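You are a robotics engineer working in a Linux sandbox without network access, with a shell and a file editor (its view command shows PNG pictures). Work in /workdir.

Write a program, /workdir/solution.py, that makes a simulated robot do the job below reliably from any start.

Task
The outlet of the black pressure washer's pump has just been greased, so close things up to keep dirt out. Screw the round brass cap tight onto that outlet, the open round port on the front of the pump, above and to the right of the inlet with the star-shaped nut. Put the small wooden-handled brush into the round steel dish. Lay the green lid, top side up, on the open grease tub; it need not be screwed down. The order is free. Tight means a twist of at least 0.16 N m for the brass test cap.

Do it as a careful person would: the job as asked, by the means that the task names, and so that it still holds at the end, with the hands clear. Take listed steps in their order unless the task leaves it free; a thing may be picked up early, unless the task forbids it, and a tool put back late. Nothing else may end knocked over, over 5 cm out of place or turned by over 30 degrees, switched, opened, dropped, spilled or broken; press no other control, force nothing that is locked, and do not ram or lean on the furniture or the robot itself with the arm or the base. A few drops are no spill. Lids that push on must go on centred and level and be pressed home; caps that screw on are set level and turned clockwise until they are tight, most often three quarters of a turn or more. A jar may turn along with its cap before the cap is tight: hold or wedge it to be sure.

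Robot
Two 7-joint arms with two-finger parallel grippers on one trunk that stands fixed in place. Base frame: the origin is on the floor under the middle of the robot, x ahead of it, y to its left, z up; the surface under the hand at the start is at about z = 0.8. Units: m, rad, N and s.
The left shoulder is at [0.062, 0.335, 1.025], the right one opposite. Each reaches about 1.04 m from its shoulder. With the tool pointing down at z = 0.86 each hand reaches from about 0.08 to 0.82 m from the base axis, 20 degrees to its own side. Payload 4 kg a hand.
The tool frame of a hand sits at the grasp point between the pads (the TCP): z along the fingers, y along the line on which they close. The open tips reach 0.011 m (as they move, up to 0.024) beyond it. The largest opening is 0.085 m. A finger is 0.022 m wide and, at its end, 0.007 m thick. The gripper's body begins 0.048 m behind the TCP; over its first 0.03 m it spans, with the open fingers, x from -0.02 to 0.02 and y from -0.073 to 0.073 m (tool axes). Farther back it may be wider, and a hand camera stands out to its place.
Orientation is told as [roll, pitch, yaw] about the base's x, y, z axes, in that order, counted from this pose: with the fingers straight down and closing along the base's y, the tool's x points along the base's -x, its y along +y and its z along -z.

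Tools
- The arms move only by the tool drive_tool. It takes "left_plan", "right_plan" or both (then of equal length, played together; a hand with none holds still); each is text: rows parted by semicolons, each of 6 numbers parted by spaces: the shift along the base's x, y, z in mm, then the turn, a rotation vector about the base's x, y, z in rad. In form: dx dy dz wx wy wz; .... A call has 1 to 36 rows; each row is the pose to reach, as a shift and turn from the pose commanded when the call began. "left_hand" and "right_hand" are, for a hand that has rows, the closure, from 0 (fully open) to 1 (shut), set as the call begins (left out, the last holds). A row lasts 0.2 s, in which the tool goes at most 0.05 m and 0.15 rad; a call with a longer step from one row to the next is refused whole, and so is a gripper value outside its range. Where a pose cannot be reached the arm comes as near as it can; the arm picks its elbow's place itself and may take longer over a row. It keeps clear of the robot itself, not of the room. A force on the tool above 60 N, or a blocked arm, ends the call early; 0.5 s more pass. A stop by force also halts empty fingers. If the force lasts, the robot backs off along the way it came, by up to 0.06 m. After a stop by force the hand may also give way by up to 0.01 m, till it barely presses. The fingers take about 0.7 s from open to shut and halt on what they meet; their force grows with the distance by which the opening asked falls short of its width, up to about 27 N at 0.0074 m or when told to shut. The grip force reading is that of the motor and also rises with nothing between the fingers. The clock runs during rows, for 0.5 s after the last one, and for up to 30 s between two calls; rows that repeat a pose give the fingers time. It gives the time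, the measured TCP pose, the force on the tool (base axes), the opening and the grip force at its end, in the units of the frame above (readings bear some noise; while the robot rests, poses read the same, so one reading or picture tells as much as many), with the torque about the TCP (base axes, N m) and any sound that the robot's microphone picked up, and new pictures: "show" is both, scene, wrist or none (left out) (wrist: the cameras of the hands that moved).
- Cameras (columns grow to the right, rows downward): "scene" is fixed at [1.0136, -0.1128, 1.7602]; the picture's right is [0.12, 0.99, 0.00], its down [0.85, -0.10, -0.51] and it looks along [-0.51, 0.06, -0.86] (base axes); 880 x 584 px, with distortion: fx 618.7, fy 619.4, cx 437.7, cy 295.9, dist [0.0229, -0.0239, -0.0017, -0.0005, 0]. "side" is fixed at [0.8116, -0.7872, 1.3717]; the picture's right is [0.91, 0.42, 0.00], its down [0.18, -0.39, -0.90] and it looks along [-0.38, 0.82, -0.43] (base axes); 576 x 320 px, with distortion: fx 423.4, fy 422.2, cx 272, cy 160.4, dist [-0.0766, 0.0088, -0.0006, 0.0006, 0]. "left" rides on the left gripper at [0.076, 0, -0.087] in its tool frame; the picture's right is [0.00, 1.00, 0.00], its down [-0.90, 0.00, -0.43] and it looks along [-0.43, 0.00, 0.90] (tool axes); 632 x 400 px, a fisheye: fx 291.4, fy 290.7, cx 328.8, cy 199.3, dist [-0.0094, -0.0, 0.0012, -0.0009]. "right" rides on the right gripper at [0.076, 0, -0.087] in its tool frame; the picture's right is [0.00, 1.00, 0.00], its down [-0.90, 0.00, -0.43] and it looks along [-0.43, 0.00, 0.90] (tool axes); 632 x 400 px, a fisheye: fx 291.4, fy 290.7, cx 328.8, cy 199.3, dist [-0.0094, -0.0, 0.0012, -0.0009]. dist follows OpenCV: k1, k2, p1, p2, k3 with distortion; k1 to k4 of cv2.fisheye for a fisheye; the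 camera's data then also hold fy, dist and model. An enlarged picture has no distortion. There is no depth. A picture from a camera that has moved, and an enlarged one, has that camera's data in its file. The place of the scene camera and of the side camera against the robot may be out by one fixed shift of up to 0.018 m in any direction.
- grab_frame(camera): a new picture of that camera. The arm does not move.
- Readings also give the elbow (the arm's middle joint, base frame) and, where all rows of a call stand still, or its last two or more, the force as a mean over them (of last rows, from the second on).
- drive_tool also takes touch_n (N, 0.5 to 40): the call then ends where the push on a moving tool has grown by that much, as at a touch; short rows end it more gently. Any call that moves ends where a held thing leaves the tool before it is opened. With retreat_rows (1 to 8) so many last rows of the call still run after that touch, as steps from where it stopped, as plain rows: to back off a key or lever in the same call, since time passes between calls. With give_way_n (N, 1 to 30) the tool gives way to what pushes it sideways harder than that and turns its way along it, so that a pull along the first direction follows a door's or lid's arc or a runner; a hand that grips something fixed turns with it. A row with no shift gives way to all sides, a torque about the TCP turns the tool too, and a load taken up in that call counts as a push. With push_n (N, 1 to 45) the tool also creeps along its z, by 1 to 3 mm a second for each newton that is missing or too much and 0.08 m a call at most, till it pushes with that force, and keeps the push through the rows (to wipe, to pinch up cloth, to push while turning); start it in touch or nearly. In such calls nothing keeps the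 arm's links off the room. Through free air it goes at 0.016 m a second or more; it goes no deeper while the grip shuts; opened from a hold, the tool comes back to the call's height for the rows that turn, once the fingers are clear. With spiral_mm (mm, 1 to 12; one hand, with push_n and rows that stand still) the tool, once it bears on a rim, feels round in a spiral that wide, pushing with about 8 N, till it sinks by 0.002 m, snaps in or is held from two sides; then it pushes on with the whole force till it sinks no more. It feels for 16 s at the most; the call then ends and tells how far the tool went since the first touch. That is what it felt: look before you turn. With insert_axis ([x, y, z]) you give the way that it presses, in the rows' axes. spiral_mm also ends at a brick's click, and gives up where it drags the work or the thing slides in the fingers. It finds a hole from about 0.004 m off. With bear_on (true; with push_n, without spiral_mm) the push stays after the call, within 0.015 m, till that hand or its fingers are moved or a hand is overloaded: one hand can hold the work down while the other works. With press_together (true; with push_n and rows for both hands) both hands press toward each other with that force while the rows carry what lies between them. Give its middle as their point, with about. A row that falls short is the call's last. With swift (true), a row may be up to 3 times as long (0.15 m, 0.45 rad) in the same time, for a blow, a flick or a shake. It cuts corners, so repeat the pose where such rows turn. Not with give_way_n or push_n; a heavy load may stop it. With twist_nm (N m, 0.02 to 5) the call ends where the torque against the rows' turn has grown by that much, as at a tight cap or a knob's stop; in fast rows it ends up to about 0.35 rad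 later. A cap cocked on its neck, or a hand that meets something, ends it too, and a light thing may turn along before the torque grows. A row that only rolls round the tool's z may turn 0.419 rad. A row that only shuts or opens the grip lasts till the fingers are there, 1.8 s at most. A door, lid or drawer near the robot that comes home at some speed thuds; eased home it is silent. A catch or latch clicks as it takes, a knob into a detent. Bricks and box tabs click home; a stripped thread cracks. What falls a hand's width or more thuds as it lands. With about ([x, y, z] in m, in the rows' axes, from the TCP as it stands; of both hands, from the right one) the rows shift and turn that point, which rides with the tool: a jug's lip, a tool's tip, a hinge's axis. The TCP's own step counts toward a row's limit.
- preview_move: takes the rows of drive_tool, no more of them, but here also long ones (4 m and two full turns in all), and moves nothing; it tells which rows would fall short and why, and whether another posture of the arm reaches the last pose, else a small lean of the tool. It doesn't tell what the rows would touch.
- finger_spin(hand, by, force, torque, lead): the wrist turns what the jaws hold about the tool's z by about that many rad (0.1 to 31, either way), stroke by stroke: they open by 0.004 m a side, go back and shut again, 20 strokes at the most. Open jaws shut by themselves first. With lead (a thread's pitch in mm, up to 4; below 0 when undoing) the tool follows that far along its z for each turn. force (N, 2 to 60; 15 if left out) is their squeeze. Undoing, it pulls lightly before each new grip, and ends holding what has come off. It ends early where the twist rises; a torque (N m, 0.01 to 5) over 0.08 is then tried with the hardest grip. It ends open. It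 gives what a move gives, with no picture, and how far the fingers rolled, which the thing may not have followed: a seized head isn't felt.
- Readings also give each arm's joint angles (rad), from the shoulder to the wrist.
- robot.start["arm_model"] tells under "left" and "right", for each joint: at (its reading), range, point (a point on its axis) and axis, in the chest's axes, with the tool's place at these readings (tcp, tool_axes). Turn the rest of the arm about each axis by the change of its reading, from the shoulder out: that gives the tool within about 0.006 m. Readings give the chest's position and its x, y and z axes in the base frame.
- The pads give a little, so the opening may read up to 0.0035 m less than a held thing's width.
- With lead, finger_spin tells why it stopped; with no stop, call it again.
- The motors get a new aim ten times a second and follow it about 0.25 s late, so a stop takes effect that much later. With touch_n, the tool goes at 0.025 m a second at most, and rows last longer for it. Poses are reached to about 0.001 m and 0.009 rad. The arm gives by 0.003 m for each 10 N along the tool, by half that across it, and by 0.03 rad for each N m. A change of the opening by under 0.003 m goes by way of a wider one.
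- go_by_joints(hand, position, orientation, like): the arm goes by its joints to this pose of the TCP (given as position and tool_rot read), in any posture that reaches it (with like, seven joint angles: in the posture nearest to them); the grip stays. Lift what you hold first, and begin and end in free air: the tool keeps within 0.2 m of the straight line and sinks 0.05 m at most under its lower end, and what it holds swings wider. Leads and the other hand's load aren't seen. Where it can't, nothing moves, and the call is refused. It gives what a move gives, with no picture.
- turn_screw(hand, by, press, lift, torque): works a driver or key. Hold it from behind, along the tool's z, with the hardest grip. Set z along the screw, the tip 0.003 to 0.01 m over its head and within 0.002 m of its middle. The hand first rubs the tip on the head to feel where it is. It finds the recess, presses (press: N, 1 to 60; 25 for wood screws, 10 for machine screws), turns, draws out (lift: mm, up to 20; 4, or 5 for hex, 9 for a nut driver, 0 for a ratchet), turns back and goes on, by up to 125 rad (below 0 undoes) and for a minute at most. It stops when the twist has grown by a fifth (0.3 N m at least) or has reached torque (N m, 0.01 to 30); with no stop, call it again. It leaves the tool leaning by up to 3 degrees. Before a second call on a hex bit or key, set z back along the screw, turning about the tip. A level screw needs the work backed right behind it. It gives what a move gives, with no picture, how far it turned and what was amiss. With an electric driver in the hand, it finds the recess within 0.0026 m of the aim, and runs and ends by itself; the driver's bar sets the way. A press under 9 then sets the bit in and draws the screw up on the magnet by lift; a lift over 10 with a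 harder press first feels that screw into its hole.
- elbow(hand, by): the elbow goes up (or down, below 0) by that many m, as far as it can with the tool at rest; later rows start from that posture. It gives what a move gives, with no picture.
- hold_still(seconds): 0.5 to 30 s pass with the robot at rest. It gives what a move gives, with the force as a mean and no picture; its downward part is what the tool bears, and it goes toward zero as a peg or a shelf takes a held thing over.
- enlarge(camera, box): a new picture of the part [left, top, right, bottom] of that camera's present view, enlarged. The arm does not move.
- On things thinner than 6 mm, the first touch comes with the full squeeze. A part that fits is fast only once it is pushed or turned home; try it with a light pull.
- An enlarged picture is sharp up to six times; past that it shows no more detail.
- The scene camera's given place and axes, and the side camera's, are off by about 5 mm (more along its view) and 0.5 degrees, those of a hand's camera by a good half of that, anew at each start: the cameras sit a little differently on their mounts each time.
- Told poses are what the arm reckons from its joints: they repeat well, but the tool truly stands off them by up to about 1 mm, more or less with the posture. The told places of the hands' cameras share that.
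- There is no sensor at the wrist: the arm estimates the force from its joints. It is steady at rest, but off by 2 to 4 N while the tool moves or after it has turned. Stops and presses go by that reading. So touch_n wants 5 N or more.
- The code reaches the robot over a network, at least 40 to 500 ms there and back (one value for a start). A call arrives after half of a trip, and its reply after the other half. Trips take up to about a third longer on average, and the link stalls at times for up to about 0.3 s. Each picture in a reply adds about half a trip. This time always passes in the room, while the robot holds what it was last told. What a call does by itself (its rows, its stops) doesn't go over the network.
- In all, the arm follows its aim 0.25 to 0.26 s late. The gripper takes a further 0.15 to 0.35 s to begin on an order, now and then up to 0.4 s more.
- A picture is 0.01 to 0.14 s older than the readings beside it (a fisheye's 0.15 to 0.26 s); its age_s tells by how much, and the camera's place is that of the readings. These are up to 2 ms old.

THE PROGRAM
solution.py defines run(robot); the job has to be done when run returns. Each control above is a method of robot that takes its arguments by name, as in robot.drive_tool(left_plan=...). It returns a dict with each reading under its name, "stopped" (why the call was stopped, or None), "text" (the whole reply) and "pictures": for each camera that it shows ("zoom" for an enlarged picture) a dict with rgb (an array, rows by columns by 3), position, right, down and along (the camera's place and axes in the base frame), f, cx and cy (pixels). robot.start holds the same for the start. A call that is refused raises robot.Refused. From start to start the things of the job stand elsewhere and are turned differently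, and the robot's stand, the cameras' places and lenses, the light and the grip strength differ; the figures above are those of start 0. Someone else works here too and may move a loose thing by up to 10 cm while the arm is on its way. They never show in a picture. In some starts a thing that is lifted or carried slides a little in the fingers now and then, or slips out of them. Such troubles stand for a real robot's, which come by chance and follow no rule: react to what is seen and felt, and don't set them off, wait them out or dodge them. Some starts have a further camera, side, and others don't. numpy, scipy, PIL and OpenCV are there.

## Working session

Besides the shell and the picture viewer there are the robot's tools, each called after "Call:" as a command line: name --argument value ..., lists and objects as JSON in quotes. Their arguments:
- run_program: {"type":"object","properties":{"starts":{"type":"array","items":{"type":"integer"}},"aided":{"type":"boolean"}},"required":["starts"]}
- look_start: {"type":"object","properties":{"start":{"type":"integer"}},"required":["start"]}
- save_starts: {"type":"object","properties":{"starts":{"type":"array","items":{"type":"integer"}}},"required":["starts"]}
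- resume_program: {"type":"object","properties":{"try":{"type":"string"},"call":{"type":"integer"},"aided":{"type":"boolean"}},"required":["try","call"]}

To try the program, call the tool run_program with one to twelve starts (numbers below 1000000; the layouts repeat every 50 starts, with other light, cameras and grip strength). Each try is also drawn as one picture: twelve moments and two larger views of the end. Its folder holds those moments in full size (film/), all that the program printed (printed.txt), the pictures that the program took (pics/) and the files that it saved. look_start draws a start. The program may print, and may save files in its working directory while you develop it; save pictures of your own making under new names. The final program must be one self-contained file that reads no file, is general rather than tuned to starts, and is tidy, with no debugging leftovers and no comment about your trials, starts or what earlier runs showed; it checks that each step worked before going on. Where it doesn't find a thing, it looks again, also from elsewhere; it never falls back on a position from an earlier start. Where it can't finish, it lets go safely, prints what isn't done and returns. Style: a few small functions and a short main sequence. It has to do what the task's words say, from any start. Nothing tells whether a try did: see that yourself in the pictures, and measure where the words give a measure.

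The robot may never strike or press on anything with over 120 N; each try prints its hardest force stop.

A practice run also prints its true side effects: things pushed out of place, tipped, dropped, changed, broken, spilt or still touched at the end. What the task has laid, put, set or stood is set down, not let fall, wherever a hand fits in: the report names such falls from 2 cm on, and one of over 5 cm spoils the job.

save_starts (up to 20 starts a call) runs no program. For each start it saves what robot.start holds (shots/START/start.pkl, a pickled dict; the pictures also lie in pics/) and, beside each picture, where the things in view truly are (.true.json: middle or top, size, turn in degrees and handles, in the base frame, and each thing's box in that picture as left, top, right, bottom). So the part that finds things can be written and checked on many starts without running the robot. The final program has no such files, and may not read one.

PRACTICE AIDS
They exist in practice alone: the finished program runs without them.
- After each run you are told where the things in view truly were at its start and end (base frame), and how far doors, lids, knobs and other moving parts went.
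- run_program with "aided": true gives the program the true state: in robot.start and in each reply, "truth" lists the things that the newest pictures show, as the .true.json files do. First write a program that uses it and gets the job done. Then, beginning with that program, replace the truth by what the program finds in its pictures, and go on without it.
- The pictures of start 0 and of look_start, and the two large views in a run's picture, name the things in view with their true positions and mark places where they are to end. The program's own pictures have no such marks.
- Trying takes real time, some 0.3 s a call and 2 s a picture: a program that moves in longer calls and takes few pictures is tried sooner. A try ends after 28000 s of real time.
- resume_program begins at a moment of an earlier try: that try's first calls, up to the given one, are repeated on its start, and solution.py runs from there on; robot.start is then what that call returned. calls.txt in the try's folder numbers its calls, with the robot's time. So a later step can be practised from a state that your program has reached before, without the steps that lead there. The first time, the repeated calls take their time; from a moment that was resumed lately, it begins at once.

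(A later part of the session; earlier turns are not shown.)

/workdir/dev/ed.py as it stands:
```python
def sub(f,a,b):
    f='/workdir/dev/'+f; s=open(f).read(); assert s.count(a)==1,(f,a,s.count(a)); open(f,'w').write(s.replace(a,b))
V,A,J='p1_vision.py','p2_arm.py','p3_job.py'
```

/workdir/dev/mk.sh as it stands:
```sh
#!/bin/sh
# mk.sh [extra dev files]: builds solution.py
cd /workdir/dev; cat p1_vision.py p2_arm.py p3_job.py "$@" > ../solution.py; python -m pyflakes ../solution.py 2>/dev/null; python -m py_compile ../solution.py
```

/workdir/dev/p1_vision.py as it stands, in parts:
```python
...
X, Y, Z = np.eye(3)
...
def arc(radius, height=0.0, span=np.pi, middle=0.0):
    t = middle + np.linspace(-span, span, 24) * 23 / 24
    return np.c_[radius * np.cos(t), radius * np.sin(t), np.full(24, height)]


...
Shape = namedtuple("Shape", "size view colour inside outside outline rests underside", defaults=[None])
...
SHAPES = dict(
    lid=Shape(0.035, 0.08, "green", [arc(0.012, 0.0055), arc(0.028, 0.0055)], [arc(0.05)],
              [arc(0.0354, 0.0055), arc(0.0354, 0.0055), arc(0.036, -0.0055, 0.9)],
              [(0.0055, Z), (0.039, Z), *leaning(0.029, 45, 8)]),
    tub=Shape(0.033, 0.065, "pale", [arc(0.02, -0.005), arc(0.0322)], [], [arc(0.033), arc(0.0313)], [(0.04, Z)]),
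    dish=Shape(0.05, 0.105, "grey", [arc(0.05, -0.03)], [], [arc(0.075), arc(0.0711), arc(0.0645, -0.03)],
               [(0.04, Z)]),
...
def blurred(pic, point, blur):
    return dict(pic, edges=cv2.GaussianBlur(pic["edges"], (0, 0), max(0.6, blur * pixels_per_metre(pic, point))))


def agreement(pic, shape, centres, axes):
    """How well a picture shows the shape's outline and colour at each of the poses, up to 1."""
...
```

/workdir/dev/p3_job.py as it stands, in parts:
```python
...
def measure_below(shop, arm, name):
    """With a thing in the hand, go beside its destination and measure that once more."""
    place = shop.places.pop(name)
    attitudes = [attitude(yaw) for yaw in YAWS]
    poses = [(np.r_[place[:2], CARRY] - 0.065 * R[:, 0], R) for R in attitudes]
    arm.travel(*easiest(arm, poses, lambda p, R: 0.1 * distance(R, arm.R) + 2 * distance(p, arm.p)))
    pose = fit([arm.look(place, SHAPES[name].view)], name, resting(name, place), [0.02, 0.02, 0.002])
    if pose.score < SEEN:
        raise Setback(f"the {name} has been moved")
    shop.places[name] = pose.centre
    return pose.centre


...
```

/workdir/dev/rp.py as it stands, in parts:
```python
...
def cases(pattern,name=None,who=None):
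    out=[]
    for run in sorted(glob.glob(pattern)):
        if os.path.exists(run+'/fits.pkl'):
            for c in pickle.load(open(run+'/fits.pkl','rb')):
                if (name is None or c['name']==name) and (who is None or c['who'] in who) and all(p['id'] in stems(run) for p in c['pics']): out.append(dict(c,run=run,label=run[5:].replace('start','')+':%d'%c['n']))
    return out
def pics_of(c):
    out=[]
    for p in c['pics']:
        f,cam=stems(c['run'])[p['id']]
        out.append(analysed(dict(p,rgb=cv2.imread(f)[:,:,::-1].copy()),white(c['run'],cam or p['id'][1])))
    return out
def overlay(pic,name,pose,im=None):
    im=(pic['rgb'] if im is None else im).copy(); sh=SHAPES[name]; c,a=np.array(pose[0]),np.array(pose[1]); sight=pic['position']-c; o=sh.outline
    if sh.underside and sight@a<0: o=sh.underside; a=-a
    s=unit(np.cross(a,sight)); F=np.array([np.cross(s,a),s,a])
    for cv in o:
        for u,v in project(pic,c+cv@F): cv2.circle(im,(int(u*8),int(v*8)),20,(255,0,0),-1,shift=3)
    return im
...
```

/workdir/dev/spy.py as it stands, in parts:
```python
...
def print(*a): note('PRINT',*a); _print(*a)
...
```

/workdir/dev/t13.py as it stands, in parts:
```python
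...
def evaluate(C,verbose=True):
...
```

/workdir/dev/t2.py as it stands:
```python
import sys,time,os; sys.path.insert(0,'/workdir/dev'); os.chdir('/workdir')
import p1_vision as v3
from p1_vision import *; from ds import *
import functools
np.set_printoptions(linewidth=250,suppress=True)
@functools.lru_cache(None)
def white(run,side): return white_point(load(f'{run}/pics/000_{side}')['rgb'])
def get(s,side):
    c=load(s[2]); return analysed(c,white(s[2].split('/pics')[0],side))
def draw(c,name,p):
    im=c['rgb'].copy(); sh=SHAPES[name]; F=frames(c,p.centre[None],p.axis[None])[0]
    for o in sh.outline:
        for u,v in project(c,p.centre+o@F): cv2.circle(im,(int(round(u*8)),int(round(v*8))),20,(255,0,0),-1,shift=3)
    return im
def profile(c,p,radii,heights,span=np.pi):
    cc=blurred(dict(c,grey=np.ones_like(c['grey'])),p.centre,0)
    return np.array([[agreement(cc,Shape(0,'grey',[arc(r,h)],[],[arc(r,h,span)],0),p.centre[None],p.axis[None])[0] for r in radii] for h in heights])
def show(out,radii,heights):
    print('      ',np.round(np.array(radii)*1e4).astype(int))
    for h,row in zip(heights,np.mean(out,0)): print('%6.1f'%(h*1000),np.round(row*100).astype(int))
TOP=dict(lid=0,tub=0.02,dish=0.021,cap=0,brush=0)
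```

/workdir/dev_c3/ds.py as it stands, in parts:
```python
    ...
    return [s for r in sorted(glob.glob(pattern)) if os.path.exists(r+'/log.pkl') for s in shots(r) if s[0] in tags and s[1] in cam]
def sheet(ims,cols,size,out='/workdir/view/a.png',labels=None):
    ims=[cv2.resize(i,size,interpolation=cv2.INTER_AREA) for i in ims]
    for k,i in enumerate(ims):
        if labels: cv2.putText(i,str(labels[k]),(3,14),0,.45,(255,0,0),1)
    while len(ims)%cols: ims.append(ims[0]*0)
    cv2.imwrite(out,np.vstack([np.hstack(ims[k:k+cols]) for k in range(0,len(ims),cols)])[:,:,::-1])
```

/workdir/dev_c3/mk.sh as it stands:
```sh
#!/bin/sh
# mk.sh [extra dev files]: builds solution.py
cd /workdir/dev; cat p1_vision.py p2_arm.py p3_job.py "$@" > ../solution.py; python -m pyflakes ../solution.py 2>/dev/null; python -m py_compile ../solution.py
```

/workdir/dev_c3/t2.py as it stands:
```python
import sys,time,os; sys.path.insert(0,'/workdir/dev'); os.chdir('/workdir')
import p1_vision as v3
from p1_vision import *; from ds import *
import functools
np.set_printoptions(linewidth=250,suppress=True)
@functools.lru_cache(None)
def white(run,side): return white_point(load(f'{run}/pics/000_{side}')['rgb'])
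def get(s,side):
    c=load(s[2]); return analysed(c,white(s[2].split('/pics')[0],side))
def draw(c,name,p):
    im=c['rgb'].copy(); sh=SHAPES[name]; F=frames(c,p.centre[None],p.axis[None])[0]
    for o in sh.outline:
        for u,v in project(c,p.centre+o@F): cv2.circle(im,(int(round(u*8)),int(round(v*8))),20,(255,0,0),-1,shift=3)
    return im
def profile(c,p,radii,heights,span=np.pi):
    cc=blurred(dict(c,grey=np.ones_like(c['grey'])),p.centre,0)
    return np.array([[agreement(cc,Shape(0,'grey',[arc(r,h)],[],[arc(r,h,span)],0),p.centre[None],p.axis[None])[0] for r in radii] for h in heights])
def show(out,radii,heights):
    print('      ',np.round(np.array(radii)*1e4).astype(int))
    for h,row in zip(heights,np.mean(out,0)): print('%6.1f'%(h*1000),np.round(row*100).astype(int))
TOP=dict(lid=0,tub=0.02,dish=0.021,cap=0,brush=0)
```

View /workdir/runs/020_start33/film.png

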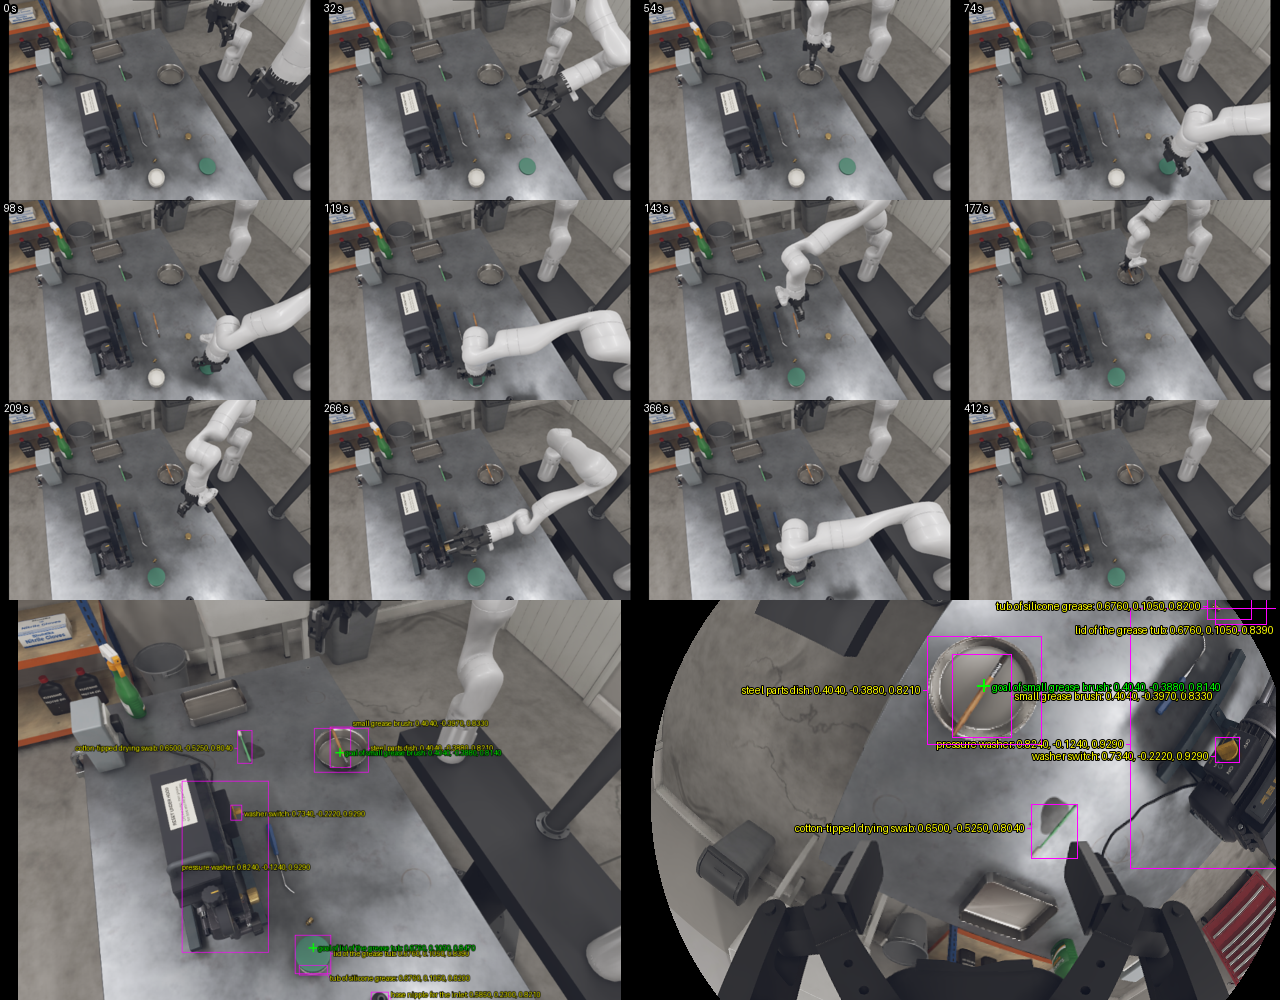

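```bash
cd /workdir; ls -l --time-style=full-iso solution.py runs/020*/film.png runs/020*/notes.txt | cut -c30-; for s in 1 8; do echo == $s; grep -v "calibrate\|find_washer" runs/020_start$s/notes.txt | uniq -w 20 | cut -c1-150; done
```

```text
611 1970-01-01 00:00:00.000000000 +0000 runs/020_start1/film.png
829 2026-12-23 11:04:26.591850201 +0000 runs/020_start1/notes.txt
440 1970-01-01 00:00:00.000000000 +0000 runs/020_start33/film.png
952 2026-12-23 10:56:17.961564979 +0000 runs/020_start33/notes.txt
595 1970-01-01 00:00:00.000000000 +0000 runs/020_start7/film.png
375 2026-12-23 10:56:08.634759160 +0000 runs/020_start7/notes.txt
037 1970-01-01 00:00:00.000000000 +0000 runs/020_start8/film.png
272 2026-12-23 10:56:43.960349919 +0000 runs/020_start8/notes.txt
727 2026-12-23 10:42:18.868864597 +0000 solution.py
== 1
 28 fit find lid 0.83 [0.3124, 0.1761, 0.8062] tilt 0.3 | err [-0.6, -0.9, 1.2] true tilt 0
 31 fit pick lid 0.80 [0.3128, 0.1765, 0.8059] tilt 0.2 | err [-0.2, -0.5, 0.9] true tilt 0
 36 fit measure_below tub 0.54 [0.4496, 0.2445, 0.8361] tilt 0.0 | err [0.6, 0.5, -3.9] true tilt 0
 37 fit look_at_load lid 0.78 [0.4829, 0.3007, 0.8717] tilt 0.1 | err [-0.1, -0.3, -0.3] true tilt 1
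 39 stop cover_tub/put/lower/feel: stopped in row 10 (left hand): the force on the tool changed by as much as was asked; the commanded pose now l
 40 stop cover_tub/put/lower/feel: stopped in row 4 (left hand): the force on the tool changed by as much as was asked; the commanded pose now li
 49 fit find lid 0.82 [0.4504, 0.2429, 0.8395] tilt 1.0 | err [-0.6, -0.1, 0.5] true tilt 0
 55 fit find brush 0.86 [0.5332, -0.2557, 0.8045] tilt 89.5 | err [0.2, -0.2, 0.7] true tilt 23
 58 fit pick brush 0.77 [0.533, -0.2555, 0.8043] tilt 89.6 | err [0.0, -0.0, 0.4] true tilt 23
 63 fit measure_below dish 0.72 [0.4668, -0.4584, 0.8403] tilt 0.0 | err [-0.2, 0.6, 0.3] true tilt 0
 65 stop stow_brush/put/lower/feel: stopped in row 21 (right hand): the force on the tool changed by as much as was asked; the commanded pose now 
 72 fit find brush 0.84 [0.4593, -0.4866, 0.8366] tilt 102.3 | err [-0.5, 1.0, -0.8] true tilt 24
 72 fit stow_brush dish 0.66 [0.467, -0.4589, 0.8403] tilt 0.0 | err [0.0, 0.1, 0.3] true tilt 0
 75 fit look_at_outlet cap 0.01 [0.7147, -0.0974, 0.9631] tilt 90.0 | err [294.7, 22.6, 154.1] true tilt 0
 81 fit find cap 0.65 [0.4204, -0.1204, 0.8093] tilt 1.6 | err [0.4, -0.4, 0.3] true tilt 0
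 84 fit pick cap 0.61 [0.4202, -0.1198, 0.8103] tilt 1.7 | err [0.2, 0.2, 1.3] true tilt 0
 87 PRINT Trying again: the cap slipped out of the fingers
 88 stop clear_hands: stopped in row 1 (right hand): the held thing left the tool; the commanded pose is now the measured one
 93 fit look_at_outlet cap 0.01 [0.7094, -0.0981, 0.9681] tilt 90.0 | err [357.4, -8.1, 159.1] true tilt 180
105 fit find cap 0.67 [0.3518, -0.0901, 0.8098] tilt 179.8 | err [-0.2, -0.1, 0.8] true tilt 180
108 fit pick cap 0.76 [0.3522, -0.0901, 0.8098] tilt 179.8 | err [0.2, -0.1, 0.8] true tilt 180
111 stop cap_outlet/fetch/pick/move: stopped in row 5 (right hand): the held thing left the tool; the commanded pose is now the measured one
111 PRINT Trying again: the cap slipped out of the fingers
117 fit look_at_outlet cap 0.01 [0.7106, -0.0984, 0.968] tilt 90.0 | err [360.6, -11.4, 159.0] true tilt 180
129 fit find cap 0.65 [0.3505, -0.0871, 0.8097] tilt 179.5 | err [0.5, -0.1, 0.7] true tilt 180
132 fit pick cap 0.79 [0.3509, -0.0869, 0.8099] tilt 179.4 | err [0.9, 0.1, 0.9] true tilt 180
140 stop cap_outlet/fetch/set_down/put/lower/feel: stopped in row 31 (right hand): the force on the tool changed by as much as was asked; the commande
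146 fit look_at_outlet cap 0.01 [0.7089, -0.0986, 0.9681] tilt 90.0 | err [299.9, -75.6, 153.1] true tilt 90
152 fit find cap 0.47 [0.4093, -0.023, 0.8164] tilt 90.4 | err [0.3, 0.0, 1.4] true tilt 90
155 fit pick cap 0.62 [0.4094, -0.0233, 0.8155] tilt 90.4 | err [0.4, -0.3, 0.5] true tilt 90
163 stop cap_outlet/fetch/set_down/put/lower/feel: stopped in row 31 (right hand): the force on the tool changed by as much as was asked; the commande
169 fit look_at_outlet cap 0.01 [0.7086, -0.0985, 0.9682] tilt 90.0 | err [199.6, -64.5, 159.2] true tilt 0
175 fit find cap 0.69 [0.5091, -0.0339, 0.8092] tilt 1.5 | err [0.1, 0.1, 0.2] true tilt 0
178 fit pick cap 0.59 [0.5085, -0.0337, 0.8102] tilt 1.5 | err [-0.5, 0.3, 1.2] true tilt 0
184 fit look_at_load cap 0.64 [0.6695, -0.1019, 0.9628] tilt 88.9 | err [-0.5, 0.1, -0.2] true tilt 90
188 stop cap_outlet/start_thread/feel: stopped in row 8 (right hand): the force on the tool changed by as much as was asked; the commanded pose now l
193 fit look_at_outlet cap 0.61 [0.6999, -0.1014, 0.9643] tilt 90.0 | err [-0.1, 0.6, -0.7] true tilt 90
197 stop cap_outlet/tighten: the twist at the wrist rose to the torque asked for
200 fit look_at_outlet cap 0.58 [0.7027, -0.1014, 0.9643] tilt 90.0 | err [-0.3, 0.6, -0.7] true tilt 90
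208 fit find lid 0.82 [0.4503, 0.2429, 0.8393] tilt 0.5 | err [-0.7, -0.1, 0.3] true tilt 0
214 fit find brush 0.85 [0.4594, -0.4868, 0.837] tilt 102.6 | err [-0.4, 0.7, -0.5] true tilt 24
214 fit stow_brush dish 0.68 [0.4669, -0.4592, 0.8408] tilt 0.0 | err [-0.1, -0.2, 0.8] true tilt 0
217 fit look_at_outlet cap 0.60 [0.7026, -0.1014, 0.9643] tilt 90.0 | err [-0.4, 0.6, -0.7] true tilt 90
222 PRINT All done.
== 8
 28 fit find lid 0.69 [0.3736, 0.2618, 0.8055] tilt 0.5 | err [-0.4, 0.8, 0.5] true tilt 0
 31 fit pick lid 0.68 [0.3741, 0.2613, 0.8055] tilt 0.5 | err [0.1, 0.3, 0.5] true tilt 0
 36 fit measure_below tub 0.65 [0.3644, -0.2065, 0.8408] tilt 0.0 | err [-0.6, 0.5, 0.8] true tilt 0
 37 fit look_at_load lid 0.55 [0.4022, -0.1477, 0.8715] tilt 0.3 | err [0.2, 1.3, -0.5] true tilt 0
 39 stop cover_tub/put/lower/feel: stopped in row 11 (left hand): the force on the tool changed by as much as was asked; the commanded pose now l
 40 stop cover_tub/put/lower/feel: stopped in row 4 (left hand): the force on the tool changed by as much as was asked; the commanded pose now li
 49 fit find lid 0.69 [0.3653, -0.208, 0.8388] tilt 0.8 | err [-0.7, 1.0, -0.2] true tilt 0
 55 fit find brush 0.82 [0.5824, -0.2561, 0.8047] tilt 89.4 | err [-0.6, -0.6, 0.9] true tilt 23
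 58 fit pick brush 0.70 [0.5827, -0.2558, 0.8043] tilt 89.5 | err [-0.3, -0.3, 0.5] true tilt 23
 63 fit measure_below dish 0.67 [0.3632, -0.3661, 0.8421] tilt 0.0 | err [-1.8, -0.1, 2.1] true tilt 0
 65 stop stow_brush/put/lower/feel: stopped in row 21 (right hand): the force on the tool changed by as much as was asked; the commanded pose now 
 72 fit find brush 0.79 [0.3633, -0.394, 0.8386] tilt 103.4 | err [-0.9, 0.2, 0.8] true tilt 27
 72 fit stow_brush dish 0.62 [0.3641, -0.3662, 0.8406] tilt 0.0 | err [-0.9, -0.2, 0.6] true tilt 0
 75 fit look_at_outlet cap 0.01 [0.758, -0.1004, 0.9681] tilt 90.0 | err [288.0, 19.6, 159.1] true tilt 0
 81 fit find cap 0.58 [0.4694, -0.1205, 0.8088] tilt 1.3 | err [-0.6, -0.5, -0.2] true tilt 0
 84 fit pick cap 0.56 [0.4698, -0.1198, 0.8102] tilt 1.4 | err [-0.2, 0.2, 1.2] true tilt 0
 90 fit look_at_load cap 0.58 [0.7186, -0.102, 0.9617] tilt 88.9 | err [-0.4, -0.0, -1.3] true tilt 90
 92 stop cap_outlet/start_thread/press_in: stopped in row 3 (right hand): it sank and bears again, or is held from two sides; the commanded pose is no
 94 stop cap_outlet/start_thread/feel: stopped in row 7 (right hand): the force on the tool changed by as much as was asked; the commanded pose now l
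 99 fit look_at_outlet cap 0.55 [0.7505, -0.1018, 0.9641] tilt 90.0 | err [-0.5, 0.2, -0.9] true tilt 90
103 stop cap_outlet/tighten: the twist at the wrist rose to the torque asked for
106 fit look_at_outlet cap 0.52 [0.7532, -0.1015, 0.9642] tilt 90.0 | err [0.2, 0.5, -0.8] true tilt 90
114 fit find lid 0.67 [0.3649, -0.2079, 0.838] tilt 0.7 | err [-1.1, 1.1, -1.0] true tilt 0
120 fit find brush 0.78 [0.3626, -0.3942, 0.8372] tilt 102.2 | err [-1.5, 0.1, -0.2] true tilt 27
120 fit stow_brush dish 0.62 [0.3641, -0.3661, 0.8404] tilt 0.0 | err [-0.9, -0.1, 0.4] true tilt 0
123 fit look_at_outlet cap 0.52 [0.7532, -0.1016, 0.9642] tilt 90.0 | err [0.2, 0.4, -0.8] true tilt 90
128 PRINT All done.
```

```bash
cd /workdir; cat dev/rp.py; cat dev/t16.py
```

```text
"""replay of logged fits"""
import sys; sys.path.insert(0,'/workdir/dev')
from t2 import *
@functools.lru_cache(None)
def stems(run):
    L=pickle.load(open(run+'/log.pkl','rb')); groups={}
    for f in sorted(glob.glob(run+'/pics/*.png')): groups.setdefault(os.path.basename(f).split('_')[0],[]).append(f)
    groups=[groups[k] for k in sorted(groups,key=int)]; out={}; i=0
    for e in L:
        if e['pics']:
            if i>=len(groups): break
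            for f in groups[i]: out[e['n'],os.path.basename(f).split('_')[1][:-4]]=(f,e['kw'].get('camera'))
            i+=1
    return out
def cases(pattern,name=None,who=None):
    out=[]
    for run in sorted(glob.glob(pattern)):
        if os.path.exists(run+'/fits.pkl'):
            for c in pickle.load(open(run+'/fits.pkl','rb')):
                if (name is None or c['name']==name) and (who is None or c['who'] in who) and all(p['id'] in stems(run) for p in c['pics']): out.append(dict(c,run=run,label=run[5:].replace('start','')+':%d'%c['n']))
    return out
def pics_of(c):
    out=[]
    for p in c['pics']:
        f,cam=stems(c['run'])[p['id']]
        out.append(analysed(dict(p,rgb=cv2.imread(f)[:,:,::-1].copy()),white(c['run'],cam or p['id'][1])))
    return out
def overlay(pic,name,pose,im=None):
    im=(pic['rgb'] if im is None else im).copy(); sh=SHAPES[name]; c,a=np.array(pose[0]),np.array(pose[1]); sight=pic['position']-c; o=sh.outline
    if sh.underside and sight@a<0: o=sh.underside; a=-a
    s=unit(np.cross(a,sight)); F=np.array([np.cross(s,a),s,a])
    for cv in o:
        for u,v in project(pic,c+cv@F): cv2.circle(im,(int(u*8),int(v*8)),20,(255,0,0),-1,shift=3)
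    return im
def err(c,p):
    x=c['P']+c['R']@(p[0]+(0.0207*p[1] if c['name']=='brush' else 0)); ax=c['R']@p[1]
    return ((x-c['truth'])*1000).round(1),round(float(np.degrees(np.arccos(np.clip(ax[2],-1,1)))),1)
from t13 import *
if __name__=='__main__':
    pat=sys.argv[1]
    for name in sys.argv[2:]:
        C=[c for c in cases(pat,name) if c['truth'] is not None and c['who']!='calibrate']
        C=uniq([dict(c,T=c['T'] or dict(tilt=90)) for c in C]); print(name); evaluate(C)
```

```bash
cd /workdir; cat > dev/t21.py <<'E'
from rp import *
C=cases(sys.argv[1],sys.argv[2],sys.argv[3].split(','))
ims=[]
for c in C[:12]:
    for pic in pics_of(c)[:1]:
        im=overlay(pic,c['name'],c['pose']); im=cv2.resize(im,(420,420)); cv2.putText(im,c['label']+' %.2f'%c['pose'][2],(4,16),0,.55,(255,255,0),2); ims.append(im)
while len(ims)%4: ims.append(ims[0]*0)
cv2.imwrite('view/a.png',np.vstack([np.hstack(ims[i:i+4]) for i in range(0,len(ims),4)])[:,:,::-1])
E
python dev/t21.py 'runs/020*' tub measure_below
```

```text
(no output)
```

View /workdir/view/a.png

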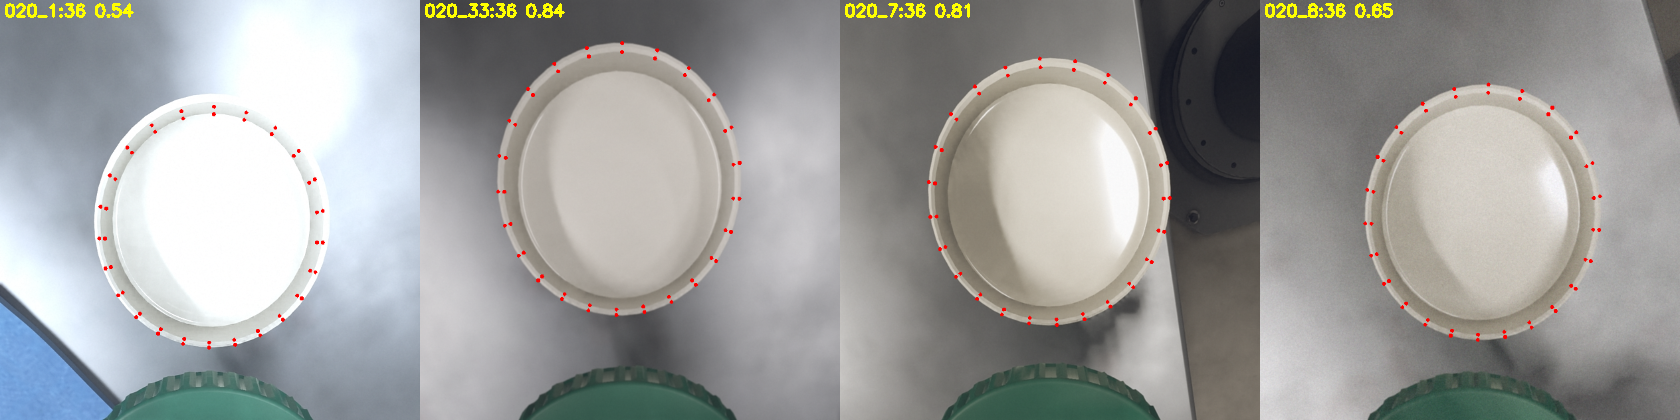

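```bash
cd /workdir; cat > dev/t22.py <<'E'
from rp import *
C=[c for c in cases('runs/0[12][0-9]*','tub',['measure_below']) if c['pose'][2]>.6]
print(len(C))
P=[(blurred(pics_of(c)[0],c['pose'][0],.0003),c['pose'][0]) for c in C]
res=[]
for r in np.arange(.028,.0325,.0004):
    for d in np.arange(.004,.026,.001):
        sh=SHAPES['tub']._replace(outline=[arc(r,-d)])
        res.append((np.mean([agreement(p,sh,c[None],Z[None])[0] for p,c in P]),r,d))
for x in sorted(res)[::-1][:8]: print(np.round(x,4))
E
python dev/t22.py; head -30 dev/t2.py; cat dev/t13.py
```

```text
8
[0.7936 0.0312 0.017 ]
[0.791  0.0316 0.019 ]
[0.7806 0.0308 0.015 ]
[0.7769 0.032  0.021 ]
[0.7727 0.0312 0.018 ]
[0.7702 0.0308 0.016 ]
[0.7634 0.0316 0.02  ]
[0.756  0.0324 0.023 ]
import sys,time,os; sys.path.insert(0,'/workdir/dev'); os.chdir('/workdir')
import p1_vision as v3
from p1_vision import *; from ds import *
import functools
np.set_printoptions(linewidth=250,suppress=True)
@functools.lru_cache(None)
def white(run,side): return white_point(load(f'{run}/pics/000_{side}')['rgb'])
def get(s,side):
    c=load(s[2]); return analysed(c,white(s[2].split('/pics')[0],side))
def draw(c,name,p):
    im=c['rgb'].copy(); sh=SHAPES[name]; F=frames(c,p.centre[None],p.axis[None])[0]
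    for o in sh.outline:
        for u,v in project(c,p.centre+o@F): cv2.circle(im,(int(round(u*8)),int(round(v*8))),20,(255,0,0),-1,shift=3)
    return im
def profile(c,p,radii,heights,span=np.pi):
    cc=blurred(dict(c,grey=np.ones_like(c['grey'])),p.centre,0)
    return np.array([[agreement(cc,Shape(0,'grey',[arc(r,h)],[],[arc(r,h,span)],0),p.centre[None],p.axis[None])[0] for r in radii] for h in heights])
def show(out,radii,heights):
    print('      ',np.round(np.array(radii)*1e4).astype(int))
    for h,row in zip(heights,np.mean(out,0)): print('%6.1f'%(h*1000),np.round(row*100).astype(int))
TOP=dict(lid=0,tub=0.02,dish=0.021,cap=0,brush=0)
import os; os.environ['OMP_NUM_THREADS']='1'; os.environ['OPENBLAS_NUM_THREADS']='1'
from rp import *
import multiprocessing as mp
cv2.setNumThreads(1)
def uniq(C):
    out=[];seen=set()
    for c in C:
        k=(c['run'],c['who'],tuple(np.round(c['truth']/.004)),round(c['T']['tilt']/4) if c['T'] else 0)
        if k not in seen: seen.add(k); out.append(c)
    return out
def old(pattern,tag,n):
    out=[]
    for r in sorted(glob.glob(pattern)):
        if not os.path.exists(r+'/log.pkl'): continue
        S=[s for s in shots(r) if s[0]==tag and s[1]=='zoom']
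        for k in range(0,len(S)-n+1,n):
            s=S[k]; t=np.array(s[3]['cap']['centre']); p,R=pose(s[4],'right')
            c=dict(run=r,label=r[5:].replace('start','')+':'+tag,old=S[k:k+n],truth=t,T=s[3]['cap'],name='cap',P=0*Z,R=np.eye(3),who='old')
            if n==2: c.update(seeds=resting('cap',t+[.008,-.006,0]),reach=[.025,.025,.008],tilt=.2)
            elif tag=='cap-near': c.update(P=p,R=R,seeds=[(np.array([0,0,.018+d]),-Z) for d in np.arange(-.04,.011,.005)],reach=[.004,.004,.003],tilt=[.15,0,.15])
            else: c.update(seeds=[(t+[-.003,.002,.002],-X)],reach=.015,tilt=0.)
            out.append(c)
    return out
def P(c):
    if 'old' not in c: return pics_of(c)
    return [dict(q,position=(q['position']-c['P'])@c['R'],**{k:q[k]@c['R'] for k in('right','down','along')}) for q in (get(s,'right') for s in c['old'])]
def one(c): return tuple(v3.fit(P(c),c['name'],c['seeds'],c['reach'],c['tilt']))
def capset():
    C=uniq([c for c in cases('runs/019*','cap',['find','look_at_load','<genexpr>']) if c['truth'] is not None and (c['who']!='<genexpr>' or c['truth'][2]>.9)])
    for c in C:
        if c['who']=='look_at_load': c['reach']=[.002,.0015,.003]
        if c['who']=='<genexpr>': c['reach']=[.006,.002,.002]
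    C=[c for c in C if c['who']!='look_at_load' or abs(c['T']['tilt']-90)<22]
    return [c for c in C+old('runs/013*','cap-fallen',2)+old('runs/012*','cap-hover',2)[::2]+old('runs/012*','cap-near',1)[::2]+old('runs/012*','cap-done',1)[::2] if c['label'][:6] not in('013_12','013_19')]
def evaluate(C,verbose=True):
    t0=time.time()
    with mp.Pool(2) as pool: res=pool.map(one,C,1)
    bad=0; rows=[]
    for c,p in zip(C,res):
        e,t=err(c,p); tt=c['T']['tilt'] if c['T'] else t
        if c['name']=='brush': tt=t
        b=np.linalg.norm(e)>(12 if 'old' in c else 4.5) or abs(t-tt)>7; bad+=b; rows.append((c['who'],np.linalg.norm(e),abs(t-tt),p[2]))
        if verbose==2 or (verbose and b): print('BAD' if b else '   ',c['label'],c['who'],'%.2f'%p[2],e,t,tt)
    for w in sorted({r[0] for r in rows}):
        a=np.array([r[1:] for r in rows if r[0]==w]); print('  %-12s n=%d err med %.1f max %.1f tilt med %.1f max %.1f score min %.2f med %.2f'%(w,len(a),np.median(a[:,0]),a[:,0].max(),np.median(a[:,1]),a[:,1].max(),a[:,2].min(),np.median(a[:,2])))
    print('bad',bad,'of',len(C),'time %.0f'%(time.time()-t0),flush=True); return res
def sheet_of(C,res,cols=8,size=200):
    ims=[];lab=[]
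    for c,p in zip(C,res):
        for q in P(c): ims.append(overlay(q,c['name'],p)); lab.append(c['label'][2:16]+' %.2f'%p[2])
    sheet(ims,cols,(size,size),labels=lab)
if __name__=='__main__': evaluate(capset(),1)
```

```bash
cd /workdir/dev; python - <<'E'
from ed import *
sub(V,'''    tub=Shape(0.033, 0.065, "pale", [arc(0.02, -0.005), arc(0.0322)], [], [arc(0.033), arc(0.0313)], [(0.04, Z)]),''',
'''    tub=Shape(0.033, 0.065, "pale", [arc(0.02, -0.005), arc(0.0322)], [],
              [arc(0.033), arc(0.0313), arc(0.0313, -0.0175)], [(0.04, Z)]),''')
sub(J,'[0.02, 0.02, 0.002])','[0.02, 0.02, 0.001])')
E
cat > t23.py <<'E'
from t13 import *
C=[dict(c,reach=[.02,.02,.001]) for c in cases('runs/0[12][0-9]*','tub',['measure_below'])]
evaluate(C,2)
E
python t23.py; cat t17.py; time python t17.py | tail -12
```

```text
    019_22:36 measure_below 0.75 [-0.4 -1.3  0.7] 0.0 0
    019_3:36 measure_below 0.81 [-0.4 -1.1  0. ] 0.0 0
    019_33:36 measure_below 0.84 [ 0.7 -1.6  0.4] 0.0 0
    019_7:46 measure_below 0.80 [ 0.2 -1.8  0.7] 0.0 0
    019_7:83 measure_below 0.82 [ 0.  -1.3  0.7] 0.0 0
    020_1:36 measure_below 0.47 [-0.4  0.2 -1.8] 0.0 0
    020_33:36 measure_below 0.84 [ 0.8 -1.3  0.4] 0.0 0
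    020_7:36 measure_below 0.79 [ 0.5 -2.   1.1] 0.0 0
    020_8:36 measure_below 0.66 [-0.6  0.5  0.7] 0.0 0
  measure_below n=9 err med 1.6 max 2.3 tilt med 0.0 max 0.0 score min 0.47 med 0.80
bad 0 of 9 time 2
"""likely_places on the saved starts"""
from t13 import *
NAMES={'lid of the grease tub':'lid','tub of silicone grease':'tub','steel parts dish':'dish','small grease brush':'brush','brass test cap':'cap'}
def test(k):
    S=pickle.load(open(f'/workdir/shots/{k}/start.pkl','rb')); T={}
    for f in glob.glob(f'/workdir/shots/{k}/pics/*.true.json'):
        d=json.load(open(f)); d=d if isinstance(d,list) else d.get('things',d)
        for x in d:
            if x['name'] in NAMES: T[NAMES[x['name']]]=np.array(x['centre'])
    pics=[analysed(p,white_point(p['rgb'])) for p in S['pictures'].values()]
    return [np.linalg.norm((next(likely_places(pics,n))-T[n])[:2])*1000 if n in T else -1 for n in NAMES.values()]
if __name__=='__main__':
    t0=time.time()
    with mp.Pool(2) as pool: r=np.array(pool.map(test,range(40),1))
    print(list(NAMES.values()),'max',r.max(0).round(),'median',np.median(r,0).round(),'bad',np.argwhere(r>35).tolist(),round(time.time()-t0))
['lid', 'tub', 'dish', 'brush', 'cap'] max [22. 14. 16. 34. 13.] median [ 6.  6.  7. 20.  5.] bad [] 212
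real	3m32.429s
user	6m31.440s
sys	0m21.060s
```

```bash
cd /workdir/dev; ./mk.sh spy.py
```

```text
(no output)
```

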